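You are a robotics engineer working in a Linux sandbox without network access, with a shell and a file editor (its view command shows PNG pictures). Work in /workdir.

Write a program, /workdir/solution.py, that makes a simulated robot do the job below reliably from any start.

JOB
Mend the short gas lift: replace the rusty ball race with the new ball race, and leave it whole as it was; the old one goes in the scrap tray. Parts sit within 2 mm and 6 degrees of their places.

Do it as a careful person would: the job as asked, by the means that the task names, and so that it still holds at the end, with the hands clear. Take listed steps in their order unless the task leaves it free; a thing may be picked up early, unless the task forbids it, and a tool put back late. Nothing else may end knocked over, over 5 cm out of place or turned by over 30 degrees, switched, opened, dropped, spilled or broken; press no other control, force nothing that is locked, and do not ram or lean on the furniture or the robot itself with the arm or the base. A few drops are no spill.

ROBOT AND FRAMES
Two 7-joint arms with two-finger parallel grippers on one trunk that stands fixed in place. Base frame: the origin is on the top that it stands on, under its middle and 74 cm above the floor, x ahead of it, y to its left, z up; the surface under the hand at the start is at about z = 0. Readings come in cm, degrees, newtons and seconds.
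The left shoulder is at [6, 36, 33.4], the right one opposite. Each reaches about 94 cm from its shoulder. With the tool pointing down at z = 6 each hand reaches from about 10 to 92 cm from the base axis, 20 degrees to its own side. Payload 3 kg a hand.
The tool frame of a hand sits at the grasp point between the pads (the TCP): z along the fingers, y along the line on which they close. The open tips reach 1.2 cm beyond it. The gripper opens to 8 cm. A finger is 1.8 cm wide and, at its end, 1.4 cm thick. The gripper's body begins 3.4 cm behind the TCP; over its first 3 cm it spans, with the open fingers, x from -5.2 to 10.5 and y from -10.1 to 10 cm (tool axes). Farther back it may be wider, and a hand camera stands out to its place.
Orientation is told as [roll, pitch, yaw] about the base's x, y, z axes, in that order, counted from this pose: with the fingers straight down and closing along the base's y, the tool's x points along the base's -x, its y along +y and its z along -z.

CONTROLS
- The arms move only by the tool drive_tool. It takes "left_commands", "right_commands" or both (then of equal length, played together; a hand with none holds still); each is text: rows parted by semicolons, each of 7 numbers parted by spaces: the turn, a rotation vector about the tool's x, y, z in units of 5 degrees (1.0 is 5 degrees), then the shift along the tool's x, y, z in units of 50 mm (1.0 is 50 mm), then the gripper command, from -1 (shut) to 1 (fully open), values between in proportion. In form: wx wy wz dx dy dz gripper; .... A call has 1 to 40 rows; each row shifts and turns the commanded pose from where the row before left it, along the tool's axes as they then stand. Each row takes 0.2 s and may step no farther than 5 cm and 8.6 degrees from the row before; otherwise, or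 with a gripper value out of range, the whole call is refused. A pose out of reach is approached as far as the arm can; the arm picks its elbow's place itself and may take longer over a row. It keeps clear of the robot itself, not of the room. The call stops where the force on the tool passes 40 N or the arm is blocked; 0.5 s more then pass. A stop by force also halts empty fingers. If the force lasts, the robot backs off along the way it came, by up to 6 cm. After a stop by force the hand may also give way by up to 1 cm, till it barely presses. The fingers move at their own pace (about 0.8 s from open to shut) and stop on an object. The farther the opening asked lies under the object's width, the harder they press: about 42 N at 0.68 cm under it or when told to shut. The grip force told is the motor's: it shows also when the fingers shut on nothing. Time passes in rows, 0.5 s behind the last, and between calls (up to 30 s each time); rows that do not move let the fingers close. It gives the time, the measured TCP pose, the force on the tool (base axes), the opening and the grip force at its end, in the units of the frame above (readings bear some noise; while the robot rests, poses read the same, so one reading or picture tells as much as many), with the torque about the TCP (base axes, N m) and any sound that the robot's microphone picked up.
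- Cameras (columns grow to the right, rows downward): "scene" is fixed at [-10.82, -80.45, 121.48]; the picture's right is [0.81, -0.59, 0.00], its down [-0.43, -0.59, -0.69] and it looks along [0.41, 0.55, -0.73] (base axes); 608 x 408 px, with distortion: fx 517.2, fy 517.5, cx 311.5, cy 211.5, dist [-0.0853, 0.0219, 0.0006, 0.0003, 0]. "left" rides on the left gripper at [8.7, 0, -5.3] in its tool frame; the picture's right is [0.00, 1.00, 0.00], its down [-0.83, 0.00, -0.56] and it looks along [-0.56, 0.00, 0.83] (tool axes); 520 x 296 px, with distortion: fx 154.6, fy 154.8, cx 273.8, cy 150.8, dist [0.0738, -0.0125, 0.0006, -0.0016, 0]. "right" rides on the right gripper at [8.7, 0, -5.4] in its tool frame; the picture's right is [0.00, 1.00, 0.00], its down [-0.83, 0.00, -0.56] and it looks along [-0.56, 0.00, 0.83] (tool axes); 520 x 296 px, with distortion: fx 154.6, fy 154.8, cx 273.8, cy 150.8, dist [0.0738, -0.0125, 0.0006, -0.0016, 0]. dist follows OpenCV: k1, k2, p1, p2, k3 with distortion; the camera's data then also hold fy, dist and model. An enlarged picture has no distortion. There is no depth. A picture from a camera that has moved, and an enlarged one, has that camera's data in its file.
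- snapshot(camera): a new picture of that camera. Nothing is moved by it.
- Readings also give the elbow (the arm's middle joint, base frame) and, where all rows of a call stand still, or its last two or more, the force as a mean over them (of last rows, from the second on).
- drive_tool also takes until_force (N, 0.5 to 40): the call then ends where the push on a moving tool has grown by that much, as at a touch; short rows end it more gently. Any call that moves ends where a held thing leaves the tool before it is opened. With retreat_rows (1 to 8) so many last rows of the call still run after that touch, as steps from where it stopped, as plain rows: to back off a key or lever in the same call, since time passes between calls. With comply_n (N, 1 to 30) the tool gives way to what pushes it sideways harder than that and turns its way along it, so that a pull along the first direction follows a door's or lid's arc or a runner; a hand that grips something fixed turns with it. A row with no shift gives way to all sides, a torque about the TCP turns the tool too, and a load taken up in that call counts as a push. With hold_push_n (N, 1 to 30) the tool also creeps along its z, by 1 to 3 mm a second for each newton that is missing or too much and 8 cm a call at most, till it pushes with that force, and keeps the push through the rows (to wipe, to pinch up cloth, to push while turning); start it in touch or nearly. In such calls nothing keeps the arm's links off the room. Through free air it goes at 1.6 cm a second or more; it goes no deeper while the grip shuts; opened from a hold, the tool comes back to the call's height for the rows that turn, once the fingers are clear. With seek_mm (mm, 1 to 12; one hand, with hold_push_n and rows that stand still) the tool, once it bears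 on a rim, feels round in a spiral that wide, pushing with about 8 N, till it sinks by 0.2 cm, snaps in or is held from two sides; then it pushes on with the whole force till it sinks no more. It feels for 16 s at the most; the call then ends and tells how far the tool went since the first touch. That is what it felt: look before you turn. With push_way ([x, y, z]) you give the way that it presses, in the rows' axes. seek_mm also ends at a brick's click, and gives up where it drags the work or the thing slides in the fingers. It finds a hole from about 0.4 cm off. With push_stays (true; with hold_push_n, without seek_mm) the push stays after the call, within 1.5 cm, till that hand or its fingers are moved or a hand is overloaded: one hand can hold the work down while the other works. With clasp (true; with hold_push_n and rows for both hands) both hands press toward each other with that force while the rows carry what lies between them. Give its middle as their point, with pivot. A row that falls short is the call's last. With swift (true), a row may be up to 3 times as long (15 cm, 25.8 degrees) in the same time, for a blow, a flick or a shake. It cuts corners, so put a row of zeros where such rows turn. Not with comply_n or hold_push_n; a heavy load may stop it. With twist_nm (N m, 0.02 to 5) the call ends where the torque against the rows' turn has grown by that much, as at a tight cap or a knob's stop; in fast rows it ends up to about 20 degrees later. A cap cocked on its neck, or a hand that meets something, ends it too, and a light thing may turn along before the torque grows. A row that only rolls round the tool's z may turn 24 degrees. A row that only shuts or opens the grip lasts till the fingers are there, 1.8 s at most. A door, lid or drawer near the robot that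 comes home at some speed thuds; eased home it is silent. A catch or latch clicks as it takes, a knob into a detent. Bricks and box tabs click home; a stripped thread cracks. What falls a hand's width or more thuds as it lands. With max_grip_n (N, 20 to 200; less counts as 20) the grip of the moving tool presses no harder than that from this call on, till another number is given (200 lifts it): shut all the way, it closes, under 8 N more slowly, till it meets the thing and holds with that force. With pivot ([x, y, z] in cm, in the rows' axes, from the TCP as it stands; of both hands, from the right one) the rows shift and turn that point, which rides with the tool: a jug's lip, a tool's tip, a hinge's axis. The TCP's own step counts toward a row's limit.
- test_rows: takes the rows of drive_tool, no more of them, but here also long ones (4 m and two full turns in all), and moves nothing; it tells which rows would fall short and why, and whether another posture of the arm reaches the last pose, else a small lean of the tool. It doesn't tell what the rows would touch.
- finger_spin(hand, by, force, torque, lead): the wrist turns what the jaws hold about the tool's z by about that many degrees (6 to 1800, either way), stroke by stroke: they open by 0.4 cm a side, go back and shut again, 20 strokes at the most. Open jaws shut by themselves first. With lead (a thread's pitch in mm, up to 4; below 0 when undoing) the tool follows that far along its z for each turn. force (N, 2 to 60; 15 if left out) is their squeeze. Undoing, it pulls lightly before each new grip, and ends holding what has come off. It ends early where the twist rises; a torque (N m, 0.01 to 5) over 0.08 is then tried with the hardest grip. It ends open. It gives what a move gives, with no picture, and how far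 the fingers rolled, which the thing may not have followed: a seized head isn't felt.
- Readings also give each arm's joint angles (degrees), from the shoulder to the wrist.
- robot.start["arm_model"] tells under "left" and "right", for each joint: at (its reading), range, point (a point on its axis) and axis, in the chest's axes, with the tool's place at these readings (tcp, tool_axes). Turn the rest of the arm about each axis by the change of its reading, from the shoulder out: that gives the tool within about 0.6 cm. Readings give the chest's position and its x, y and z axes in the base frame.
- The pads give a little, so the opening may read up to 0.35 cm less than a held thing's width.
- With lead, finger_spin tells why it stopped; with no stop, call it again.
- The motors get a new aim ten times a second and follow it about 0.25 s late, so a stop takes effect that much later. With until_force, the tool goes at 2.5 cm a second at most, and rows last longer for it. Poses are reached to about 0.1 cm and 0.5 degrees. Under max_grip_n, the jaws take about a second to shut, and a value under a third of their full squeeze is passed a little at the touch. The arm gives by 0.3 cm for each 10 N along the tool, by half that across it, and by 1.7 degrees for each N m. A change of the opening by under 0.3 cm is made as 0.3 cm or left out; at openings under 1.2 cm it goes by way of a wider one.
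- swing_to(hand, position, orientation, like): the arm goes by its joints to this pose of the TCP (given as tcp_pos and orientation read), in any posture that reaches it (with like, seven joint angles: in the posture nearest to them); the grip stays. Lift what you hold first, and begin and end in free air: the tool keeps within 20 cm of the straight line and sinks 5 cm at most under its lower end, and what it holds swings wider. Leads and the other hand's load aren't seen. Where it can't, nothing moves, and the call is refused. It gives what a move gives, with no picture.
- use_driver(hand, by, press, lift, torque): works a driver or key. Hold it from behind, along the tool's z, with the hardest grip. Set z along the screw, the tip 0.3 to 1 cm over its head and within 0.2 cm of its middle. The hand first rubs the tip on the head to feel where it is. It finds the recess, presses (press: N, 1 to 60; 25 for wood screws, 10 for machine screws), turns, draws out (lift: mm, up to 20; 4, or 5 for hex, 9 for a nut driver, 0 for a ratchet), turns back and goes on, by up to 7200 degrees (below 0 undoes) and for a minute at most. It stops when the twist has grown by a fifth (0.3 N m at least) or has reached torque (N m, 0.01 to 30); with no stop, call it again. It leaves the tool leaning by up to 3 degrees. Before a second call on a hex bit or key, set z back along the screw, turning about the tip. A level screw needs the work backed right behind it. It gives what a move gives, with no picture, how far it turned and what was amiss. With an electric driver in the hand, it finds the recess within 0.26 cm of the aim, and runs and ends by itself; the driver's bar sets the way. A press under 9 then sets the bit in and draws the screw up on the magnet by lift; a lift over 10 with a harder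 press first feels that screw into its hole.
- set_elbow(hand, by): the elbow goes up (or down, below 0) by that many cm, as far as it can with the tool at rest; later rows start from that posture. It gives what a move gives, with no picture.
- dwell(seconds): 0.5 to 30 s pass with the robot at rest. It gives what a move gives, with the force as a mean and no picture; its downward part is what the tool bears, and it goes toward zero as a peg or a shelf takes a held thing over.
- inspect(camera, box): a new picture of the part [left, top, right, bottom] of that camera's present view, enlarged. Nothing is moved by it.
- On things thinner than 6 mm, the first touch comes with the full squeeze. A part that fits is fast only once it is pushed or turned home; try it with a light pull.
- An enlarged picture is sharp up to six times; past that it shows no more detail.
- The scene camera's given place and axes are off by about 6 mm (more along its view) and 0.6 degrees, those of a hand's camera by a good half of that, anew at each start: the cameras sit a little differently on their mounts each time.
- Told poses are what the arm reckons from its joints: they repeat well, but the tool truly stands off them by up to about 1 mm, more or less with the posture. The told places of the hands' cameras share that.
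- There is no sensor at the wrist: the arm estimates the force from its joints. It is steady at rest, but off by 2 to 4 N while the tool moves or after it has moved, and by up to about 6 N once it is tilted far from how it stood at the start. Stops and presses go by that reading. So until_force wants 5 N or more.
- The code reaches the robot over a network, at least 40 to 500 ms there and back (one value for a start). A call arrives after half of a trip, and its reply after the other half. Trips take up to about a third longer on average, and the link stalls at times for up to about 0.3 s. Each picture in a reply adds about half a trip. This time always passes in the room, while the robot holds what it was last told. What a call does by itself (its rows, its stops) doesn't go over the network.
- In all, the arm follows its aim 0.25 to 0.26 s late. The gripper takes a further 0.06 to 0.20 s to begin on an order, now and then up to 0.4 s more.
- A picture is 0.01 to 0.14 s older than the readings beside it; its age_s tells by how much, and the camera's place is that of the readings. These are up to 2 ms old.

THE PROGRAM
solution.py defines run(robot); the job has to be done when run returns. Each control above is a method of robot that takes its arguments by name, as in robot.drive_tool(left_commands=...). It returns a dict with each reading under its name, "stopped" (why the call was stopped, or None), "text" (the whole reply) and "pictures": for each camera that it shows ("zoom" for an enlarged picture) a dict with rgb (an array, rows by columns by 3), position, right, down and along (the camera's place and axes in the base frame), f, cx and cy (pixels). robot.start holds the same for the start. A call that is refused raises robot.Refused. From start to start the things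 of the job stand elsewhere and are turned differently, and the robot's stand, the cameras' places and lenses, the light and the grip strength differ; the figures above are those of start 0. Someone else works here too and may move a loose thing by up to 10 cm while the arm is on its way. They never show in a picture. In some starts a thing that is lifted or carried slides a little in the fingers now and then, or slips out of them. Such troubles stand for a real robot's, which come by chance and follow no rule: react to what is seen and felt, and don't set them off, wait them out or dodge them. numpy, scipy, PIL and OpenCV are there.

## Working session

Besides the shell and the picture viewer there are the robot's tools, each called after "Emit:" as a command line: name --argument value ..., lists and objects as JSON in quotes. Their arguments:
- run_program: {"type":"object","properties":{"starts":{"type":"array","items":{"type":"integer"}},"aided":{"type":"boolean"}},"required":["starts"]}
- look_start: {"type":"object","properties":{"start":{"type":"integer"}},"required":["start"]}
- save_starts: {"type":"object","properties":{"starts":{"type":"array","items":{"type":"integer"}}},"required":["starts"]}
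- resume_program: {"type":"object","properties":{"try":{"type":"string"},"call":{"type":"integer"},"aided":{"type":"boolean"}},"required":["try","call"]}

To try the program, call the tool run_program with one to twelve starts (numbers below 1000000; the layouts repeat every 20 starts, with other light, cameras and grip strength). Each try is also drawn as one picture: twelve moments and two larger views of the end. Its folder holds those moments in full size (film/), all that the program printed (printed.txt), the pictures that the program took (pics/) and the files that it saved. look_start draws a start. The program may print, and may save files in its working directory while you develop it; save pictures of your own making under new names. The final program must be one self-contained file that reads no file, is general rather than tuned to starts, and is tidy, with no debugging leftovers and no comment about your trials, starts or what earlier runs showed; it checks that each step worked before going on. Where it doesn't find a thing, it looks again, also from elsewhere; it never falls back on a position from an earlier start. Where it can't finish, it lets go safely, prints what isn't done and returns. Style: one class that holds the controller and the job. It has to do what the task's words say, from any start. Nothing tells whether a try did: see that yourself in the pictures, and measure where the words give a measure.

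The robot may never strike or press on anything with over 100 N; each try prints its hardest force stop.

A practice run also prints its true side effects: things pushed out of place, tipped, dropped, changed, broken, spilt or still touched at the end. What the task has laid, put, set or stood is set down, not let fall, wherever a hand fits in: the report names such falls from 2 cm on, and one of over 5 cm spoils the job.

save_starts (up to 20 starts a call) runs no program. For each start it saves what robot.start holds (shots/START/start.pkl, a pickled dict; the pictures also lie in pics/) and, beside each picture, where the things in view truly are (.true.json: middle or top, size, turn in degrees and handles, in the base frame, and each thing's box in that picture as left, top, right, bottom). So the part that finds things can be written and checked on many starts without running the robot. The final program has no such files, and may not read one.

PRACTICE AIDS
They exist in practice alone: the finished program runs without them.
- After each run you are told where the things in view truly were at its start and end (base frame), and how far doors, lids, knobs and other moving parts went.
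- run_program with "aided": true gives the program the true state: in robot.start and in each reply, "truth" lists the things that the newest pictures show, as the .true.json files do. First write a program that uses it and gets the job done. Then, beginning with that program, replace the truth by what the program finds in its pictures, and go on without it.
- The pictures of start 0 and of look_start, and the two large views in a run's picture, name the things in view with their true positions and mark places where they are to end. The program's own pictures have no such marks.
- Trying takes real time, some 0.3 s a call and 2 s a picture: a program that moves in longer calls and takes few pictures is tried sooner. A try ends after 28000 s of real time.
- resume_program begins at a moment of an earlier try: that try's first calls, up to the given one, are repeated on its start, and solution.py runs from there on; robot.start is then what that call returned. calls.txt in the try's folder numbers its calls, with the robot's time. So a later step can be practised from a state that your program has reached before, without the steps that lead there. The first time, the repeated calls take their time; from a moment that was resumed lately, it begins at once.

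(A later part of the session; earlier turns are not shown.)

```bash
        return [np.array([np.cos(angle), np.sin(angle), 0]) for angle in angles]

    def rests(self, part, point):
        """The (centre, axis) of each way in which a thing may rest on a point."""
        standing = point + self.height(part) / 2 * UP
        if part is TRAY:
            return [(standing, heading) for heading in self.headings(7.5, 180)]
        if part is TUBE:
            lying = point + self.width(part) / 2 * UP
            return [(standing, UP), (standing, -UP)] + [(lying, heading) for heading in self.headings(10)]
        return [(standing, UP)]

    def spot(self, part, level, rise):
        """Looks for a thing that rests at about this level anywhere under the hand."""
        point = np.r_[self.aim[:2] + [2, 0], level]
        score, centre, _ = self.match(self.look(point, 13), part, self.rests(part, point)[::2], (12, 20), rise)
        if score < 0.1:
            return None
        return self.examine(part, self.rests(part, np.r_[centre[:2], level]), 2, rise + 1, part in (TUBE, TRAY))

    def find(self, part):
        """Looks for a loose thing where it was last seen, then all over the bench."""
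        last = self.places.pop(part, None)
        near = last.centre[:2] if last else self.rod_tip[:2]
        lookouts = sorted(LOOKOUTS, key=lambda lookout: np.linalg.norm(lookout - near))
        pose = None
        if last and self.travel(last.centre):
            pose = self.examine(part, [(last.centre, last.axis)], 1.5, 1, part in (TUBE, TRAY))
            if not pose:
                self.call("dwell", seconds=2)
                lookouts.insert(0, near - [2, 0])
        for lookout in lookouts:
            if not pose and self.travel(lookout):
                pose = self.spot(part, self.rod_tip[2] - LIFT_HEIGHT, 1)
        if pose:
            self.places[part] = pose
        return pose

    def find_lift(self):
        calibrated = False
        for lookout in LOOKOUTS:
            if self.swing(np.r_[lookout, LOOKOUT_HEIGHT]):
                calibrated = calibrated or self.calibrate()
                cap = calibrated and self.spot(CAP, LIFT_HEIGHT, 3)
                if cap:
                    self.rod_tip = cap.centre - (CAP.seat + self.height(CAP) / 2) * UP
                    return
        raise RuntimeError("the gas lift was not found")

    def seated(self, part):
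        """The centre of a part that is in its place on the rod."""
        return self.rod_tip + (part.seat + self.height(part) / 2) * UP

    def top_part(self, stack):
        """The uppermost of these parts that shows on the rod, and its pose."""
        tolerance = 0.3 if self.rod_sightings else 1.2
        for radius in (2.6, 3.6):
            view = self.look(self.rod_tip - 1.5 * UP, radius + tolerance)
            for part in stack[::-1]:
                pose = self.fit(view, part, [(self.seated(part), UP)], tolerance, tolerance)
                if pose and np.linalg.norm(pose.centre - self.seated(part)) < 1.5 * tolerance:
                    return part, pose
        return None, None

    def read_stack(self, stack):
        """Goes over the lift and tells its uppermost part and that part's pose."""
        for offset in ((0, 0, 0), (-2, 2, 0), (2, -2, 0)):
            if self.travel(self.rod_tip + offset):
                part, pose = self.top_part(stack)
                if part:
                    return part, pose
        raise RuntimeError("the parts on the rod could not be made out")

    # ------------------------------------------------------------ the bench

    def survey(self, target=None):
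        """Maps the heights of the bench from one wide picture, leaving out the target thing."""
        view, level = self.look(), self.rod_tip[2] - LIFT_HEIGHT
        cells = np.dstack([BENCH, np.full(BENCH.shape[:2], level)])
        pixels = self.project(view, cells)
        seen = self.in_frame(view, cells) & (pixels[..., 1] < view.middle[1] + 0.3 * view.f)
        colours = self.sample(view.colours, pixels)
        brightness, warmth = colours[..., 0], colours[..., 1] - colours[..., 2]
        wood = seen & self.is_colour(colours, WOOD)
        if wood.sum() < 500:
            raise RuntimeError("the kit's board was not found")
        brightness = brightness - np.median(brightness[wood])
        bare = seen & (np.abs(warmth - np.median(warmth[wood])) < 0.13) & (brightness > -0.7)
        _, labels, stats, _ = cv2.connectedComponentsWithStats(bare.astype(np.uint8))
        pieces = 1 + np.nonzero(stats[1:, cv2.CC_STAT_AREA] > 0.2 * stats[1:, cv2.CC_STAT_AREA].max())[0]
        board = np.zeros(bare.shape, np.uint8)
        cv2.fillConvexPoly(board, cv2.convexHull(cv2.findNonZero(np.isin(labels, pieces).astype(np.uint8))), 1)
        board = board > 0
        clutter = board & ~bare
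        bright = cv2.morphologyEx((seen & ~board & (brightness > -0.2)).astype(np.uint8),
                                  cv2.MORPH_CLOSE, np.ones((9, 9), np.uint8))
        self.floor = np.where(seen, level * board, np.nan)
        self.relief = level * board + np.minimum(2 * self.depth_in(clutter), 2.6) + 2 * self.depth_in(bright & ~board)
        if target:
            pose = self.places[target]
            reach = np.hypot(self.width(target), self.height(target)) / 2 + 1
            self.relief[self.distances(pose.centre) < reach] = -np.inf
        towers = [(self.rod_tip, 2.6 if TUBE in self.places else 3.7, self.rod_tip[2] + 2)]
        for part, pose in self.places.items():
            if part not in (target, self.held, TRAY):
                margin = 1.2 if part is TUBE else 0.3
                towers.append((pose.centre, self.width(part) / 2 + margin, pose.centre[2] + self.height(part) / 2 + margin))
        for centre, radius, top in towers:
            self.relief = np.where(self.distances(centre) < radius, np.maximum(self.relief, top), self.relief)

    @staticmethod
    def depth_in(mask):
        """How far each cell of the map lies inside a mask."""
        return CELL * cv2.distanceTransform(mask.astype(np.uint8), cv2.DIST_L2, 5)

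    @staticmethod
    def distances(point):
        return np.linalg.norm(BENCH - point[:2], axis=-1)

    def sunk(self, points):
        """How far, in all, points lie under the heights of the map."""
        cells = np.clip(np.rint((points[:, :2] - BENCH[0, 0]) / CELL).astype(int), 0, np.array(self.relief.shape) - 1)
        return np.maximum(self.relief[tuple(cells.T)] - points[:, 2] - 0.5, 0).sum()

    def crowding(self, position, axes, opening, limit=np.inf):
        """How far hand and wrist would run into things at a pose; infinite if out of reach."""
        fingers = [(x, side * (opening / 2 + y), z) for x in (-0.9, 0.9) for side in (1, -1)
                   for y, z in ((0.2, TIP), (1.4, TIP), (2.4, -1), (4, -2.5))]
        overlap = self.sunk(position + np.r_[HAND_BODY, fingers] @ axes.T)
        if overlap > limit:
            return np.inf
        angles = self.posture(position, axes)
        if angles is None or self.posture(np.r_[position[:2], self.travel_height(axes)], axes) is None:
            return np.inf
        joints = self.arm_pose("left", angles)[2]
        (elbow, _), (wrist, hinge) = joints[3], joints[5]
        balls = np.array([wrist, wrist + 7 * hinge, (2 * wrist + elbow) / 3 + 4 * hinge])
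        under = np.array([(x, y, -np.sqrt(37 - x * x - y * y))
                          for x, y in product(range(-6, 7, 2), repeat=2) if x * x + y * y < 37])
        return overlap + self.sunk((balls[:, None] + under).reshape(-1, 3))

    def free_place(self, radius, near, options, keep_off=()):
        """The bare spot nearest to `near`, best on the board, where one of the options has room.

        An option is a list of hand poses, each the tool's axes and the TCP from the spot.
        Gives the spot and the option's first pose.
        """
        room = sum(self.depth_in((self.floor == level) & (self.relief == self.floor))
                   for level in (0, np.nanmax(self.floor)))
        cost = self.distances(near) + 25 * (self.floor == 0)
        usable = (room > radius) & (np.abs(BENCH[..., 1]) < 34) & (np.abs(BENCH[..., 0] - 35) < 16)
        for centre, distance in keep_off:
            usable &= self.distances(centre) > distance
        tried = np.zeros_like(usable)
        for cell in np.argwhere(usable)[np.argsort(cost[usable])]:
            if not tried[tuple(cell)]:
                spot = np.r_[BENCH[tuple(cell)], self.floor[tuple(cell)]]
                tried |= self.distances(spot) < 1.1
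                for poses in options:
                    if all(self.crowding(spot + reach, axes, self.width(self.held) + 1.2, 0) == 0
                           for axes, reach in poses):
                        return spot, poses[0]
        raise RuntimeError(f"there is no room to put the {self.held.name} down")

    # ------------------------------------------------------------- handling

    def holding(self):
        """Whether the part that was gripped is still between the fingers."""
        if self.held and not -0.65 < self.readings["left_grip_width"] - self.width(self.held) < 0.15:
            if self.readings["left_grip_width"] < self.width(self.held):
                print(f"The {self.held.name} is not in the fingers.")
                under = np.r_[self.tool_pose()[0][:2], self.height(self.held) / 2 + 0.5]
                self.places[self.held] = SimpleNamespace(centre=under, axis=UP)
            self.release(self.width(self.held) + 1.2)
        return self.held is not None

    def release(self, opening):
        self.held = None
        self.set_opening(opening)

    def grasp(self, part, target):
        """Comes down on a part from above and shuts the fingers at the TCP `target`."""
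        self.move(np.r_[target[:2], self.aim[2]], speed=4)
        self.move(target, speed=2.5, guard=8)
        if self.tool_pose()[0][2] > target[2] + 0.3:
            return False
        self.set_opening(0)
        if not -0.65 < self.readings["left_grip_width"] - self.width(part) < 0.15:
            self.set_opening(self.width(part) + 1.2)
            return False
        self.held = part
        return True

    def pick_up(self, part, axes, reach, opening):
        """Closes in on a loose part, looking again on the way, and grips it at `reach` from its centre."""
        pose = self.places[part]
        guard = 10 if self.crowding(pose.centre + reach, axes, opening) or axes[2, 2] > -0.95 else None
        self.set_opening(opening)
        if not self.travel(pose.centre + reach, axes):
            return False
        for gap in (11, 4.5) if part is TUBE else (9, 2.5 + self.height(part) / 2):
            if not self.move(pose.centre + reach + gap * UP, guard=guard):
                return False
            pose = self.examine(part, [(pose.centre, pose.axis)], 1.2, 0.8, part is TUBE)
            if not pose:
                return False
            self.places[part] = pose
        return self.grasp(part, pose.centre + reach)

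    def put_down(self, spot, axes, reach):
        """Sets the held part down by touch, with the TCP at about `reach` from the spot."""
        target = spot + reach
        guard = 10 if axes[2, 2] > -0.95 else None
        there = self.travel(target, axes) and self.move(target + 2.5 * UP, guard=guard)
        touched = there and not self.move(target - UP, speed=1.5, guard=6)
        if not (self.holding() and touched) or self.aim[2] > target[2] + 1.5:
            return False
        self.release(self.width(self.held) + 1)
        return self.move_to_height(self.aim[2] + 4.5, speed=5)

    def upright_reach(self, part):
        """From under a standing part to the TCP that holds it."""
        return (TIP + (part.grip if part in (TUBE, CAP) else 0.03)) * UP

    def keep_off(self, part):
        """The (centre, distance) pairs that a parked part has to keep to leave the others free."""
        return [(pose.centre, 15 if part is TUBE and other in (TRAY, NEW_RACE, UPPER_WASHER)
                 else (self.width(part) + self.width(other)) / 2 + 2)
                for other, pose in self.places.items() if other is not part]

    def park(self):
        """Sets the held part down on a free spot and sees that it stays there."""
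        part = self.held
        near = self.rod_tip if part is TUBE else self.rod_tip + [-6, 20, 0]
        self.survey()
        spot, (axes, reach) = self.free_place(self.width(part) / 2 + 0.8, near,
                                              [[(DOWNWARD, self.upright_reach(part))]], self.keep_off(part))
        if self.put_down(spot, axes, reach):
            self.places[part] = SimpleNamespace(centre=spot + self.height(part) / 2 * UP, axis=UP)
            return self.still_there(part)
        return False

    def still_there(self, part):
        last = self.places[part]
        pose = self.examine(part, [(last.centre, last.axis)], 1.3, 0.6, part in (TUBE, TRAY))
        self.places[part] = pose or last
        return pose is not None

    def tube_grip(self, axis, side, end, lean):
        """The tool's axes, and the TCP from the tube's centre, to grip it from a side.

        The hand leans by 0 or 45 degrees toward an end, with its camera away from that end.
        """
        cos, sin = np.cos(np.radians(lean)), np.sin(np.radians(lean))
        x, z = sin * side - cos * end * axis, -cos * side - sin * end * axis
        return np.column_stack([x, np.cross(z, x), z]), (3.0 * end if lean else 0) * axis

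    def turn_tube(self):
        """Brings a fallen tube a step nearer to standing on its open end."""
        pose, half = self.places[TUBE], self.height(TUBE) / 2
        if pose.axis[2] < -0.7:
            choices = [(side, -1, 45) for side in self.headings(30)]
        else:
            side = UP - pose.axis[2] * pose.axis
            choices = [(side / np.linalg.norm(side), *how) for how in ((1, 45), (1, 0), (-1, 0))]
        grips = [self.tube_grip(pose.axis, *choice) for choice in choices]
        best = int(np.argmin([self.crowding(pose.centre + reach, axes, 7.5) for axes, reach in grips]))
        if not self.pick_up(TUBE, *grips[best], 7.5):
            return
        _, end, lean = choices[best]
        if (end, lean) == (1, 45):
            radius, lift = 3.3, half * UP
            options = [[self.tube_grip(UP, side, 1, 45), (DOWNWARD, self.upright_reach(TUBE) - lift)]
                       for side in self.headings(30)]
        else:
            radius, lift = half + 1, self.width(TUBE) / 2 * UP
            options = [[self.tube_grip(axis, UP, end, lean), self.tube_grip(axis, UP, 1, 45)]
                       for axis in self.headings(30)]
        options = [[(axes, reach + lift) for axes, reach in poses] for poses in options]
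        spot, (axes, reach) = self.free_place(radius, pose.centre, options, self.keep_off(TUBE))
        if self.put_down(spot, axes, reach):
            self.places[TUBE] = SimpleNamespace(centre=spot + lift, axis=UP)

    def find_standing(self, part):
        """Finds a loose part and, if it is the tube and has fallen, stands it up."""
        for _ in range(6):
            if self.held:
                self.park()
            pose = self.find(part)
            if not pose or pose.axis[2] > 0.95:
                return pose
            if self.travel(pose.centre - [4, 0, 0]):
                self.survey(part)
                self.turn_tube()
        raise RuntimeError(f"the {part.name} could not be stood up")

    def fetch(self, part):
        """Finds a loose part and picks it up, with the hand turned so that it has room."""
        pose = self.find_standing(part)
        if not pose:
            raise RuntimeError(f"the {part.name} was not found")
        self.survey(part)
        reach = self.upright_reach(part) - self.height(part) / 2 * UP
        opening = self.width(part) + 1.2
        best, least = None, np.inf
        for heading in self.headings(15):
            axes = np.column_stack([-heading, np.cross(UP, heading), -UP])
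            crowding = self.crowding(pose.centre + reach, axes, opening, least)
            if crowding < least:
                best, least = axes, crowding
            if least == 0:
                break
        if best is None:
            raise RuntimeError(f"the {part.name} is out of reach")
        return self.pick_up(part, best, reach, opening)

    # -------------------------------------------------------------- the rod

    def take_off(self, part, trim):
        """Lifts the uppermost part off the rod; tells how to change `trim`, the grip's height."""
        self.set_opening(self.width(part) + 1.2)
        target = self.rod_tip + (part.seat + part.grip + trim + TIP) * UP
        if not self.grasp(part, target):
            return -0.06
        self.move_to_height(target[2] + 2.15, speed=1.5 if part is CAP else 4)
        if part is TUBE:
            self.rock()
        self.move_to_height(self.travel_height(DOWNWARD) + (3.5 if part is TUBE else 0))
        if not self.holding():
            return -0.04
        below = WORN[WORN.index(part) - 1]
        if self.top_part(WORN[:WORN.index(part) + 1])[0] in (below, None):
            return 0
        print(f"The {below.name} came away with the {part.name}; putting them back.")
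        self.move_to_height(target[2], speed=2.5, guard=12)
        self.release(self.width(part) + 1.2)
        return 0.07

    def rock(self):
        """Rocks the half-lifted tube a little, so that a washer that clings in it stays on the rod."""
        rows = [np.r_[angle, 0, 0, 0, 0, 0] for angle in (1.25, 1.25, -2.5, -2.5, 1.25, 1.25)]
        self.drive(rows, pivot=[0, 0, 8.5])

    def held_offset(self):
        """The held part's centre from the TCP, or None if it sits too crooked to be fitted."""
        part, tcp = self.held, self.tool_pose()[0]
        centre = tcp - self.upright_reach(part) + self.height(part) / 2 * UP
        leans = (0, 3, -3) if part is TUBE else (0, 10, -10)
        guesses = [(centre, Rotation.from_euler("y", lean, degrees=True).apply(UP)) for lean in leans]
        pose = self.examine(part, guesses, 1.2, 0.8 if part is TUBE else 0.3, loose=True)
        if pose and np.degrees(np.arccos(pose.axis[2])) < (1.5 if part is TUBE else 12):
            return pose.centre - tcp
        return None

    def thread(self):
        """Lowers the held part over the rod onto its seat and lets go of it there."""
        part = self.held
        for _ in range(3):
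            if not (self.travel(self.rod_tip) and self.holding()):
                return False
            offset = self.held_offset()
            if offset is None:
                return False
            target = self.seated(part) - offset
            self.move(np.r_[target[:2], target[2] - part.seat + 0.8], speed=4)
            for force in (6, 9, 12, 15):
                self.move(target - 0.5 * UP, speed=2.5 if part is TUBE else 1.5, guard=force)
                if not self.holding():
                    return False
                if self.tool_pose()[0][2] < target[2] + 0.3:
                    if part is CAP:
                        self.press_home()
                    self.release(self.width(part) + 1.2)
                    self.move_to_height(self.aim[2] + 3.5, speed=5)
                    self.aim = self.tool_pose()[0] if part is CAP else self.aim
                    return True
        return False

    def press_home(self):
        for force in (14, 20, 25, 30):
            if "snap" in self.drive([np.zeros(6)] * 6, hold_push_n=force)["text"]:
                return

    # -------------------------------------------------------------- the job

    def strip(self):
        """Takes everything over the lower thrust washer off the rod."""
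        trim, previous = 0, None
        for _ in range(20):
            part, pose = self.read_stack(WORN)
            if part is LOWER_WASHER:
                return
            self.places.pop(part, None)
            self.rod_sightings.append(self.rod_tip + pose.centre - self.seated(part))
            self.rod_tip = np.median(self.rod_sightings, axis=0)
            trim = trim if part is previous else 0
            trim, previous = trim + self.take_off(part, trim), part
            if self.held is OLD_RACE:
                return
            if self.held and self.park():
                print(f"The {part.name} is off the rod and parked.")
            elif part is TUBE and self.read_stack(WORN)[0] is not TUBE:
                self.find_standing(TUBE)
        raise RuntimeError("the lift could not be taken apart")

    def in_tray(self):
        """Whether the rusty race, as last seen, lies in the tray."""
        tray, race = self.places[TRAY], self.places[OLD_RACE]
        offset = race.centre - tray.centre
        return (abs(offset @ tray.axis) < self.width(TRAY) / 2 - 1
                and abs(offset @ np.cross(UP, tray.axis)) < TRAY_WIDTH / 2 - 1)

    def scrap(self):
        """Lays the rusty race in the scrap tray."""
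        for _ in range(6):
            if not (self.holding() or self.fetch(OLD_RACE)):
                continue
            tray = self.find(TRAY)
            if not tray:
                raise RuntimeError("the scrap tray was not found")
            if not (self.travel(tray.centre) and self.move(tray.centre + 11 * UP) and self.still_there(TRAY)):
                continue
            spot = self.places[TRAY].centre + (TRAY_FLOOR - self.height(TRAY) / 2) * UP
            if self.holding() and self.set_down(spot + self.upright_reach(OLD_RACE)):
                self.places[OLD_RACE] = SimpleNamespace(centre=spot + self.height(OLD_RACE) / 2 * UP, axis=UP)
                if self.still_there(OLD_RACE) and self.find(TRAY) and self.in_tray():
                    return
        raise RuntimeError("the rusty race could not be laid in the tray")

    def build(self):
        """Puts the new race and all that belongs over it on the rod."""
        for _ in range(24):
            top, _ = self.read_stack(MENDED)
            self.places.pop(top, None)
            if top is CAP:
                return
            part = MENDED[MENDED.index(top) + 1]
            if self.fetch(part) and self.thread():
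                print(f"The {part.name} is on the rod.")
            elif self.holding():
                self.park()
        raise RuntimeError("the lift could not be put together")

    def get_ready(self):
        self.swing(RIGHT_HAND_REST, hand="right")
        self.find_lift()
        for part in (NEW_RACE, TRAY):
            if not self.find(part):
                raise RuntimeError(f"the {part.name} was not found")

    def run(self):
        steps = [("find the lift, the new race and the tray", self.get_ready),
                 ("take the lift apart", self.strip),
                 ("put the rusty race in the scrap tray", self.scrap),
                 ("put the lift together with the new race", self.build)]
        while steps:
            steps[0][1]()
            print(f"Done: {steps.pop(0)[0]}.")
        self.travel(self.rod_tip)
        self.move_to_height(LOOKOUT_HEIGHT)


def run(robot):
    GasLiftJob(robot).run()
EOF
python3 - <<'EOF'
s=open('/workdir/job.py').read()
old=s[s.index('    def put_down(self, spot, axes, reach):'):s.index('    def upright_reach')]
new='''    def set_down(self, target):
        """Lowers the held part until it rests, with the TCP at about `target`, and lets go."""
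        guard = 10 if self.aim_axes[2, 2] > -0.95 else None
        touched = self.move(target + 2.5 * UP, guard=guard) and not self.move(target - UP, speed=1.5, guard=6)
        if not (self.holding() and touched) or self.aim[2] > target[2] + 1.5:
            return False
        self.release(self.width(self.held) + 1)
        return self.move_to_height(self.aim[2] + 4.5, speed=5)

    def put_down(self, spot, axes, reach):
        there = self.travel(spot + reach, axes)
        return self.holding() and there and self.set_down(spot + reach)

'''
open('/workdir/job.py','w').write(s.replace(old,new))
EOF
cat > dbg.py <<'EOF'


# ---- practice harness (never part of the final program) ----
import time as _time
class Debug(GasLiftJob):
    n = 0
    def log(self, *a):
        print('t=%.1f' % self.readings['time'], *a)
    def call(self, control, **k):
        r = super().call(control, **k); self.calls = getattr(self, 'calls', 0) + 1
        if control != 'inspect':
            L = self.readings; hd = [l for l in r['text'].split('\n') if l.startswith('heard')]
            st = (r.get('stopped') or ''); st = 'TOUCH' if "row's line" in st else st[:130]
            self.log('#%d' % self.calls, control[:5], L['left_tcp_pos'], L['left_orientation'], 'F', L['left_wrist_force'], 'w', L['left_grip_width'], {a: b for a, b in k.items() if a in ('until_force', 'hold_push_n')} or '', st, *hd)
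        return r
    def develop(self, p):
        v = super().develop(p); self.n += 1; v.n = self.n; v.rgb = p['rgb']
        import pickle
        pickle.dump(dict({k: x for k, x in p.items() if k != 'rgb'}, mount=(self.mount_turn, self.mount_shift), truth=self.readings.get('truth'), tcp=self.readings['left_tcp_pos'], ori=self.readings['left_orientation'], w=self.readings['left_grip_width']), open('v%03d.pkl' % self.n, 'wb'))
        cv2.imwrite('v%03d.png' % self.n, p['rgb'][:, :, ::-1]); return v
    def true(self, part, near):
        name = part.name.replace('upper ', '').replace('lower ', '')
        c = sorted([t for t in self.readings.get('truth') or [] if t['name'] == name], key=lambda t: np.linalg.norm(t['centre'] - near))
        return c[0] if c else None
    def align(self, *a, **k):
        r = super().align(*a, **k); self.met = r[2]; return r
    def match(self, view, part, guesses, span, rise):
        t = _time.time(); r = super().match(view, part, guesses, span, rise); self.score = r[0]; self.met = -1
        if np.ndim(span): self.log('  scan v%03d' % view.n, part.name, round(r[0], 2), r[1].round(1), r[2].round(2), '%.1fs' % (_time.time() - t))
        return r
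    def fit(self, view, part, guesses, span, rise, loose=False):
        p = super().fit(view, part, guesses, span, rise, loose)
        if p:
            t = self.true(part, p.centre)
            self.log('  fit v%03d' % view.n, part.name, p.centre.round(2), p.axis.round(3) if loose else '', 'score %.2f met %.2f col %.2f' % (self.score, self.met, p.coloured), 'ERR %s tilt %s' % ((p.centre - t['centre']).round(2), t['tilt']) if t else '')
        elif self.score >= 0.1 or span > 0.3: self.log('  nofit v%03d' % view.n, part.name, 'score %.2f met %.2f' % (self.score, self.met))
        return p
    def survey(self, target=None):
        super().survey(target)
        im = np.dstack([np.clip(self.relief, 0, 10) * 25, np.nan_to_num(self.floor, nan=-0.4) * 100 + 60, np.clip(self.relief, 0, 25) * 10]).clip(0, 255).astype(np.uint8)
        cv2.imwrite('map%03d.png' % self.n, im)
    def calibrate(self):
        r = super().calibrate(); self.log('  calibrated', r, round(self.met, 2), self.mount_shift.round(2)); return r
def run(robot):
    try:
        Debug(robot).run()
    except Exception:
        import traceback; print(traceback.format_exc())
    print('\n' * 2600)
EOF
cat job.py dbg.py > solution.py && python3 -c "import solution" && wc -l job.py
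```

```text
910 job.py
```

Emit:
run_program --starts '[2]' --aided true

```text
start 2: the program ran to its end; ended at 396 s after 285 calls; force stops 5, the hardest at 76 N; side effects: lift tube is still touched; picture: runs/027_start2/film.png
truly, at the start (base frame, cm): new ball race middle [24.0, -9.0, 2.0], turned -90.0 degrees; outer tube middle [32.0, -22.0, 15.5], turned -90.0 degrees; nylon washer middle [32.0, -22.0, 20.6], turned -90.0 degrees; end washer middle [32.0, -22.0, 21.0], turned -90.0 degrees; retaining cap middle [32.0, -22.0, 22.0], turned -90.0 degrees; lift scrap top [35.0, 0.0, 1.3], turned -90.0 degrees
truly, at the end (base frame, cm): rubber bumper middle [32.0, -21.9, 18.5], turned -90.0 degrees; thrust washer middle [32.0, -21.9, 19.2], turned -90.0 degrees; new ball race middle [24.0, -9.0, 2.0], turned -90.0 degrees; thrust washer middle [32.0, -22.0, 20.0], turned -91.0 degrees; outer tube middle [35.0, 0.0, 6.3], turned -89.0 degrees; nylon washer middle [23.8, 1.5, 1.1], turned -58.0 degrees; end washer middle [28.4, 1.9, 1.1], turned -90.0 degrees; retaining cap middle [25.8, -2.1, 1.7], turned -90.0 degrees; rusty ball race middle [32.0, -21.9, 19.6], turned -90.0 degrees; lift scrap top [35.1, -0.1, 1.3], turned -90.0 degrees; scrap tray middle [35.1, -0.1, 2.2], turned -90.0 degrees; clamped gas spring middle [32.0, -22.0, 11.6], turned -90.0 degrees; gas lift kit board middle [32.0, -22.0, 1.3], turned -90.0 degrees; gas lift leaflet middle [58.2, -26.4, 13.3], turned -92.0 degrees
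```

```bash
cd /workdir && grep -v '^$' runs/027_start2/printed.txt | cut -c1-190 | head -150
```

```text
t=1.6 #1 swing [48.45, 2.44, 51.06] [0.0, 0.0, 0.0] F [-0.4, -0.1, 0.2] w 8.0  
t=3.3 #2 swing [25.98, -7.96, 43.93] [0.0, -0.1, 0.1] F [-0.8, 0.1, -1.2] w 8.0  
t=4.9 #3 drive [26.02, -7.96, 44.0] [0.0, 0.0, 0.1] F [-0.6, 0.3, -1.5] w 0.0  
t=6.6 #6 drive [26.02, -7.96, 43.99] [0.0, 0.0, 0.1] F [-0.9, 0.2, -1.5] w 8.0  
t=6.6   calibrated True 0.97 [0.07 0.11 1.04]
t=6.6   scan v005 retaining cap 0.56 [ 31.8 -21.9  22.2] [0. 0. 1.] 0.1s
t=6.6   fit v006 retaining cap [ 32.17 -22.07  21.8 ]  score 0.69 met 0.91 col 1.00 ERR [ 0.17 -0.07 -0.2 ] tilt 0
t=9.5 #11 swing [25.94, -28.03, 26.25] [0.1, 0.0, 0.1] F [-0.5, 1.7, -0.7] w 8.0  
t=9.5   scan v007 new ball race 0.53 [24.4 -8.4  0.9] [0. 0. 1.] 0.0s
t=9.5   fit v008 new ball race [24.11 -8.95  1.8 ]  score 0.68 met 0.90 col 0.89 ERR [ 0.11  0.05 -0.2 ] tilt 0
t=9.5   scan v009 scrap tray 0.02 [35.8 -8.3  3. ] [0.92 0.38 0.  ] 0.6s
t=12.0 #15 swing [44.02, -21.97, 26.26] [0.0, 0.0, 0.1] F [0.7, 0.8, -1.9] w 8.0  
t=12.0   scan v010 scrap tray 0.14 [ 50.7 -26.    3.1] [1. 0. 0.] 1.2s
t=12.0   fit v011 scrap tray [ 50.62 -25.87   3.61] [ 1.     0.014 -0.007] score 0.14 met 0.45 col 0.50 ERR [ 15.62 -25.87   1.41] tilt 0
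Done: find the lift, the new race and the tray.
t=15.1 #18 swing [32.14, -22.04, 26.28] [0.0, -0.2, 0.2] F [0.1, 1.7, -0.2] w 8.0  
t=15.1   fit v012 retaining cap [ 32.19 -21.98  21.94]  score 0.64 met 0.87 col 1.00 ERR [ 0.19  0.02 -0.06] tilt 0
t=16.5 #20 drive [32.15, -22.07, 26.29] [0.0, 0.0, 0.1] F [0.3, 1.7, -0.2] w 3.6  
t=17.3 #21 drive [32.2, -21.99, 26.29] [0.0, 0.0, 0.1] F [0.5, 1.4, 0.2] w 3.6  
t=19.4 #22 drive [32.21, -21.99, 22.57] [0.0, 0.0, 0.1] F [-0.6, 1.7, -0.5] w 3.6 {'until_force': 8} 
t=20.4 #23 drive [32.22, -21.97, 22.61] [0.0, 0.0, 0.2] F [-0.4, 2.9, 0.1] w 2.33  
t=22.6 #24 drive [32.16, -22.0, 24.78] [0.0, 0.0, 0.1] F [0.6, 1.2, -2.1] w 2.33   heard: pop
t=23.6 #25 drive [32.16, -21.98, 26.65] [0.0, 0.0, 0.1] F [0.0, 2.8, -1.7] w 2.33  
t=23.6   fit v013 end washer [ 32.11 -21.93  20.92]  score 0.52 met 0.88 col 0.89 ERR [ 0.11  0.07 -0.08] tilt 0
t=25.9 #28 swing [25.99, -1.94, 26.6] [0.0, 0.0, 0.1] F [-0.6, 0.1, -0.5] w 2.33  
t=29.3 #29 drive [25.99, -2.01, 4.74] [0.0, 0.0, 0.1] F [0.9, 0.2, -2.2] w 2.33  
t=32.0 #30 drive [25.99, -2.04, 2.22] [0.0, 0.0, 0.1] F [1.2, 1.2, -1.5] w 2.33 {'until_force': 6} TOUCH
t=33.0 #31 drive [25.99, -2.04, 2.22] [0.0, 0.0, 0.1] F [1.1, 1.2, -1.7] w 3.42  
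t=34.6 #32 drive [26.0, -2.03, 6.76] [0.0, 0.0, 0.1] F [0.4, 2.2, -1.6] w 3.42  
t=34.6   fit v015 retaining cap [25.94 -2.04  1.55]  score 0.77 met 0.89 col 1.00 ERR [ 0.14  0.06 -0.15] tilt 0
The retaining cap is off the rod and parked.
t=36.0 #34 drive [25.98, -2.02, 8.7] [0.0, 0.0, 0.1] F [-1.2, 2.3, -0.8] w 3.42  
t=37.8 #35 drive [25.99, -1.93, 26.46] [0.0, 0.0, 0.1] F [-0.6, 1.3, -1.3] w 3.42  
t=39.8 #36 swing [32.25, -22.0, 26.42] [0.1, 0.0, 0.1] F [0.7, 1.2, -1.5] w 3.42  
t=39.8   fit v016 end washer [ 32.1  -21.92  20.91]  score 0.54 met 0.86 col 0.86 ERR [ 0.1   0.08 -0.09] tilt 0
t=40.9 #38 drive [32.23, -21.98, 26.41] [0.0, 0.0, 0.1] F [0.8, 1.2, -1.5] w 4.03  
t=41.7 #39 drive [32.12, -21.92, 26.37] [0.0, 0.0, 0.1] F [0.9, 1.1, -1.6] w 4.03  
t=44.1 #40 drive [32.14, -21.94, 22.0] [0.0, 0.0, 0.1] F [0.9, 2.0, 0.1] w 4.03 {'until_force': 8} 
t=45.1 #41 drive [32.14, -21.94, 21.99] [0.0, 0.0, 0.1] F [0.9, 2.2, 0.2] w 2.65  
t=46.3 #42 drive [32.15, -21.93, 24.14] [0.0, 0.0, 0.1] F [-0.2, 0.7, -1.4] w 2.65  
t=47.2 #43 drive [32.11, -21.94, 26.52] [0.0, 0.0, 0.1] F [-0.5, 1.1, -2.6] w 2.65  
t=47.2   fit v017 nylon washer [ 32.07 -21.93  20.61]  score 0.69 met 0.80 col 1.00 ERR [0.07 0.07 0.01] tilt 0
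t=49.7 #46 swing [28.47, 2.01, 26.49] [0.1, -0.1, 0.1] F [0.4, 1.4, -1.0] w 2.65  
t=53.1 #47 drive [28.49, 1.98, 4.53] [0.1, -0.1, 0.1] F [-1.5, 0.5, -0.1] w 2.65  
t=55.9 #48 drive [28.54, 1.9, 2.13] [0.1, -0.1, 0.0] F [-0.7, 1.6, -0.7] w 2.67 {'until_force': 6} TOUCH
t=56.9 #49 drive [28.47, 1.99, 2.14] [0.1, -0.1, 0.0] F [-0.3, 1.3, -1.2] w 3.77  
t=58.4 #50 drive [28.43, 2.04, 6.63] [0.0, -0.1, 0.0] F [0.7, 2.2, -1.1] w 3.77  
t=58.4   fit v019 end washer [28.48  1.93  1.05]  score 0.42 met 0.94 col 0.69 ERR [ 0.08  0.03 -0.05] tilt 0
The end washer is off the rod and parked.
t=59.7 #52 drive [28.5, 2.0, 8.64] [0.1, -0.1, 0.0] F [-0.8, 2.2, -0.9] w 3.77  
t=61.5 #53 drive [28.49, 2.04, 26.45] [0.0, -0.1, 0.0] F [0.6, 1.2, -1.2] w 3.77  
t=63.6 #54 swing [32.17, -22.0, 26.36] [0.2, -0.1, 0.0] F [0.5, 2.1, -0.8] w 3.77  
t=63.6   fit v020 nylon washer [ 32.06 -21.92  20.63]  score 0.73 met 0.87 col 1.00 ERR [0.06 0.08 0.03] tilt 0
t=64.7 #56 drive [32.18, -21.97, 26.36] [0.1, -0.1, 0.0] F [0.6, 2.2, -0.6] w 4.58  
t=65.5 #57 drive [32.08, -21.91, 26.44] [0.1, -0.1, 0.0] F [0.7, 1.6, -1.2] w 4.58  
t=68.1 #58 drive [32.09, -21.94, 21.7] [0.1, -0.1, 0.0] F [0.9, 0.2, -1.0] w 4.58 {'until_force': 8} 
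t=69.6 #59 drive [32.08, -21.95, 21.72] [0.1, -0.1, 0.0] F [0.6, 0.6, -1.0] w 3.25  
t=70.8 #60 drive [32.03, -21.89, 23.86] [0.1, -0.1, 0.0] F [-0.7, 1.4, -0.8] w 3.25  
t=71.7 #61 drive [32.11, -21.94, 26.45] [0.1, -0.1, 0.0] F [0.2, 1.2, -1.2] w 3.25  
t=71.7   fit v021 outer tube [ 32.08 -21.92  15.46]  score 0.64 met 0.79 col 0.91 ERR [ 0.08 -0.02 -0.04] tilt 0
t=74.3 #64 swing [22.51, 1.52, 26.5] [0.0, 0.2, 0.0] F [-1.0, 0.5, -0.8] w 3.25  
t=77.7 #65 drive [22.49, 1.49, 4.47] [0.0, 0.2, 0.0] F [0.7, 0.3, -0.7] w 3.25  
t=80.3 #66 drive [22.53, 1.52, 2.15] [0.0, 0.1, 0.1] F [-0.2, 1.4, -2.1] w 3.02 {'until_force': 6} TOUCH
t=81.3 #67 drive [22.52, 1.52, 2.15] [0.0, 0.1, 0.1] F [0.0, 2.3, -2.3] w 4.42  
t=82.8 #68 drive [22.49, 1.53, 6.7] [0.0, 0.1, 0.1] F [0.1, 1.4, -2.0] w 4.42  
t=82.8   fit v023 nylon washer [23.83  1.57  1.04]  score 0.55 met 0.95 col 1.00 ERR [ 0.03  0.07 -0.06] tilt 0
The nylon washer is off the rod and parked.
t=84.3 #70 drive [22.48, 1.53, 8.67] [0.0, 0.1, 0.1] F [0.5, 1.6, -2.0] w 4.42  
t=86.1 #71 drive [22.5, 1.56, 26.36] [0.0, 0.1, 0.1] F [1.1, 1.6, -0.9] w 4.42  
t=88.3 #72 swing [32.06, -21.91, 26.38] [0.0, 0.3, 0.2] F [-0.1, 1.5, -3.0] w 4.42  
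t=88.3   fit v024 outer tube [ 32.06 -21.92  15.46]  score 0.64 met 0.79 col 0.91 ERR [ 0.06 -0.02 -0.04] tilt 0
t=89.5 #74 drive [32.08, -21.94, 26.4] [0.0, 0.2, 0.2] F [-0.2, 1.3, -3.0] w 6.22  
t=90.2 #75 drive [32.07, -21.94, 26.4] [0.0, 0.2, 0.2] F [-0.2, 1.6, -2.9] w 6.22  
t=93.6 #76 drive [32.11, -21.94, 19.55] [0.0, 0.2, 0.2] F [1.5, 1.3, -0.9] w 6.22 {'until_force': 8} 
t=95.1 #77 drive [32.1, -21.94, 19.54] [-0.1, 0.2, 0.2] F [1.6, 1.6, -0.8] w 4.78  
t=96.3 #78 drive [32.07, -21.92, 21.7] [-0.1, 0.2, 0.2] F [-0.5, 1.0, -3.8] w 4.78  
t=98.1 #79 drive [32.09, -21.95, 21.68] [0.1, 0.1, 0.2] F [0.8, 0.3, -3.4] w 4.78  
t=100.8 #80 drive [32.08, -21.92, 37.91] [0.3, 0.1, 0.2] F [-1.4, 2.1, -4.1] w 4.8  
t=100.8   fit v025 upper thrust washer [ 32.12 -21.99  19.91]  score 0.65 met 0.71 col 1.00 ERR [ 0.12  0.01 -0.09] tilt 0
t=102.2 #83 swing [32.09, -21.96, 34.35] [0.2, 0.0, 0.2] F [1.1, 1.7, -3.2] w 4.8  
t=102.2   nofit v027 upper thrust washer score 0.20 met 0.30
t=102.2   fit v027 lower thrust washer [ 32.04 -21.91  19.3 ]  score 0.21 met 0.49 col 0.50 ERR [ 0.04 -0.01  0.1 ] tilt 0
t=103.8 #86 swing [25.94, -28.03, 34.38] [0.3, 0.1, 0.2] F [-0.1, 1.7, -2.9] w 4.8  
t=103.8   scan v029 outer tube 0.19 [ 37.8 -30.9   5.8] [0. 0. 1.] 1.1s
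t=103.8   nofit v030 outer tube score 0.25 met 0.27
t=108.2 #89 swing [44.05, -21.95, 34.29] [-0.1, 0.0, 0.0] F [-1.3, 1.6, -3.2] w 4.8  
t=108.2   scan v031 outer tube 0.22 [ 57.4 -21.1   3.3] [-0.5   0.87  0.  ] 1.6s
t=108.2   nofit v032 outer tube score 0.30 met 0.25
t=113.8 #92 swing [26.0, -7.94, 34.35] [-0.1, 0.0, -0.1] F [0.4, 1.3, -2.7] w 4.8  
t=113.8   scan v033 outer tube 0.19 [ 37.9 -11.1   5.8] [0. 0. 1.] 1.3s
t=113.8   nofit v034 outer tube score 0.27 met 0.26
t=118.3 #95 swing [16.97, -17.98, 34.32] [-0.1, 0.0, -0.1] F [1.4, 2.9, -3.7] w 4.8  
t=118.3   scan v035 outer tube 0.22 [ 30.4 -17.1   3.3] [-0.5   0.87  0.  ] 1.2s
t=118.3   nofit v036 outer tube score 0.25 met 0.28
t=123.8 #98 swing [43.93, -2.07, 34.37] [-0.1, 0.0, -0.1] F [-0.9, 2.8, -3.2] w 4.8  
t=123.8   scan v037 outer tube 0.25 [54.  -1.3  3.3] [0.5  0.87 0.  ] 2.2s
t=123.8   nofit v038 outer tube score 0.26 met 0.18
t=130.4 #101 swing [17.04, -0.02, 34.36] [0.1, 0.1, 0.0] F [-0.8, 0.7, -2.7] w 4.8  
t=130.4   scan v039 outer tube 0.3 [29.1 -2.5  3.3] [-0.94  0.34  0.  ] 1.2s
t=130.4   nofit v040 outer tube score 0.26 met 0.27
t=135.1 #104 swing [28.03, 11.98, 34.33] [0.0, 0.0, 0.0] F [-0.3, 1.1, -3.8] w 4.8  
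t=135.1   scan v041 outer tube 0.23 [41.6 13.1  3.3] [-0.5   0.87  0.  ] 1.6s
t=135.1   nofit v042 outer tube score 0.30 met 0.18
t=140.9 #107 swing [43.94, 15.91, 34.39] [0.1, 0.0, 0.0] F [0.0, 2.2, -3.0] w 4.8  
t=140.9   scan v043 outer tube 0.23 [57.4 16.9  3.3] [-0.5   0.87  0.  ] 3.1s
t=140.9   nofit v044 outer tube score 0.27 met 0.34
t=148.3 #110 swing [41.94, 31.96, 34.3] [0.0, 0.0, 0.0] F [1.2, 1.0, -1.8] w 4.8  
t=148.3   scan v045 outer tube 0.23 [55.4 32.9  3.3] [-0.5   0.87  0.  ] 3.5s
t=148.3   nofit v046 outer tube score 0.27 met 0.32
t=155.4 #113 swing [56.0, 27.99, 34.27] [0.0, 0.0, 0.0] F [-0.3, 2.2, -3.7] w 4.8  
t=155.4   scan v047 outer tube 0.25 [69.  39.   3.3] [0. 1. 0.] 3.9s
t=155.4   nofit v048 outer tube score 0.40 met 0.36
t=163.3 #116 swing [32.02, -21.94, 34.33] [0.0, 0.0, 0.0] F [0.2, 2.5, -2.5] w 4.8  
t=163.3   fit v049 upper thrust washer [ 31.95 -21.92  19.58]  score 0.18 met 0.48 col 0.50 ERR [-0.05 -0.02  0.38] tilt 0
t=164.2 #118 drive [32.09, -21.95, 34.28] [0.1, 0.0, 0.0] F [0.3, 2.6, -2.6] w 4.8  
t=165.0 #119 drive [32.09, -21.94, 34.28] [0.1, 0.0, 0.0] F [0.3, 2.5, -2.5] w 4.8  
t=171.0 #120 drive [32.08, -21.93, 21.07] [0.1, 0.0, 0.0] F [-0.5, 2.9, -2.0] w 4.8 {'until_force': 8} 
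t=171.8 #121 drive [32.08, -21.93, 21.08] [0.1, 0.0, 0.0] F [-0.5, 2.9, -2.0] w 4.8  
t=172.5 #122 drive [32.08, -21.93, 21.08] [0.1, 0.0, 0.0] F [-0.4, 3.0, -1.9] w 4.8  
t=173.9 #124 drive [32.04, -21.92, 23.07] [0.0, 0.0, 0.0] F [1.2, 1.2, -2.7] w 4.8  
t=175.4 #125 drive [32.09, -21.92, 34.27] [0.1, 0.0, 0.0] F [-0.7, 3.0, -2.6] w 4.8  
t=176.6 #126 swing [22.96, -24.05, 34.31] [0.1, 0.0, 0.0] F [0.6, 1.3, -2.1] w 4.8  
t=177.4 #127 drive [23.02, -24.05, 33.78] [0.0, 0.0, 0.0] F [0.9, 1.8, -1.8] w 4.8  
t=180.4 #128 drive [23.02, -24.04, 33.78] [0.1, 0.0, 0.0] F [0.5, 1.9, -1.8] w 4.8 {'until_force': 6} 
t=181.6 #129 drive [23.04, -24.0, 35.78] [0.1, 0.0, 0.0] F [-0.7, 2.4, -3.8] w 4.8  
t=183.7 #130 drive [23.02, -23.98, 59.23] [0.1, 0.0, 0.0] F [-0.2, 3.7, -2.7] w 4.8  
t=186.0 #131 swing [32.1, -21.88, 34.3] [0.0, 0.0, 0.0] F [-1.2, 2.3, -2.9] w 4.8  
t=186.0   nofit v051 upper thrust washer score 0.19 met 0.35
t=186.0   nofit v051 lower thrust washer score 0.20 met 0.32
t=186.0   fit v052 upper thrust washer [ 31.93 -21.93  19.63]  score 0.18 met 0.49 col 0.50 ERR [-0.07  0.07 -0.37] tilt 0
t=187.2 #134 drive [32.09, -21.88, 34.29] [0.1, 0.0, 0.0] F [-1.1, 2.2, -2.7] w 4.8  
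t=187.9 #135 drive [32.09, -21.88, 34.29] [0.1, 0.0, 0.0] F [-1.3, 2.1, -2.7] w 4.8  
t=193.9 #136 drive [32.11, -21.94, 21.03] [0.1, 0.0, 0.0] F [0.2, 1.3, -3.7] w 4.8 {'until_force': 8} 
t=194.7 #137 drive [32.11, -21.94, 21.05] [0.1, 0.0, 0.0] F [0.1, 1.5, -3.7] w 4.8  
t=195.5 #138 drive [32.1, -21.94, 21.04] [0.1, 0.0, 0.0] F [0.1, 1.6, -3.7] w 4.8  
t=196.8 #140 drive [32.07, -21.92, 23.1] [0.0, 0.0, 0.0] F [0.0, 2.0, -3.4] w 4.8  
t=198.2 #141 drive [32.08, -21.86, 34.36] [0.1, 0.0, 0.0] F [-0.5, 2.5, -3.9] w 4.8  
t=198.2   nofit v054 upper thrust washer score 0.20 met 0.36
t=198.2   nofit v054 lower thrust washer score 0.20 met 0.36
t=198.2   fit v055 upper thrust washer [ 31.9  -21.91  19.69]  score 0.18 met 0.50 col 0.50 ERR [-0.1   0.09 -0.31] tilt 0
t=199.5 #144 drive [32.05, -21.91, 34.35] [0.1, 0.0, 0.0] F [-0.2, 2.3, -3.6] w 4.8  
t=200.3 #145 drive [32.05, -21.91, 34.35] [0.1, 0.0, 0.0] F [-0.3, 2.5, -3.6] w 4.8  
t=206.3 #146 drive [32.09, -21.92, 21.09] [0.1, 0.0, 0.0] F [-1.0, 1.4, -2.2] w 4.8 {'until_force': 8} 
t=207.1 #147 drive [32.09, -21.92, 21.1] [0.1, 0.0, 0.0] F [-0.9, 1.2, -2.0] w 4.8  
t=207.8 #148 drive [32.08, -21.92, 21.1] [0.1, 0.0, 0.0] F [-1.2, 1.1, -2.2] w 4.8  
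t=209.2 #150 drive [32.04, -21.89, 23.14] [0.1, 0.0, 0.0] F [0.4, 0.5, -2.9] w 4.8  
t=210.6 #151 drive [32.04, -21.89, 34.47] [0.1, 0.0, 0.0] F [-0.8, 2.4, -3.5] w 4.8  
t=212.3 #152 swing [23.09, -23.94, 34.28] [0.1, 0.0, 0.0] F [-0.9, 0.7, -2.7] w 4.8  
t=213.9 #153 drive [22.94, -24.01, 33.7] [0.1, 0.0, 0.0] F [-0.5, 2.1, -2.2] w 4.8  
t=216.9 #154 drive [22.92, -24.02, 33.63] [0.1, 0.0, 0.0] F [-0.7, 2.1, -1.8] w 4.8 {'until_force': 6} 
```

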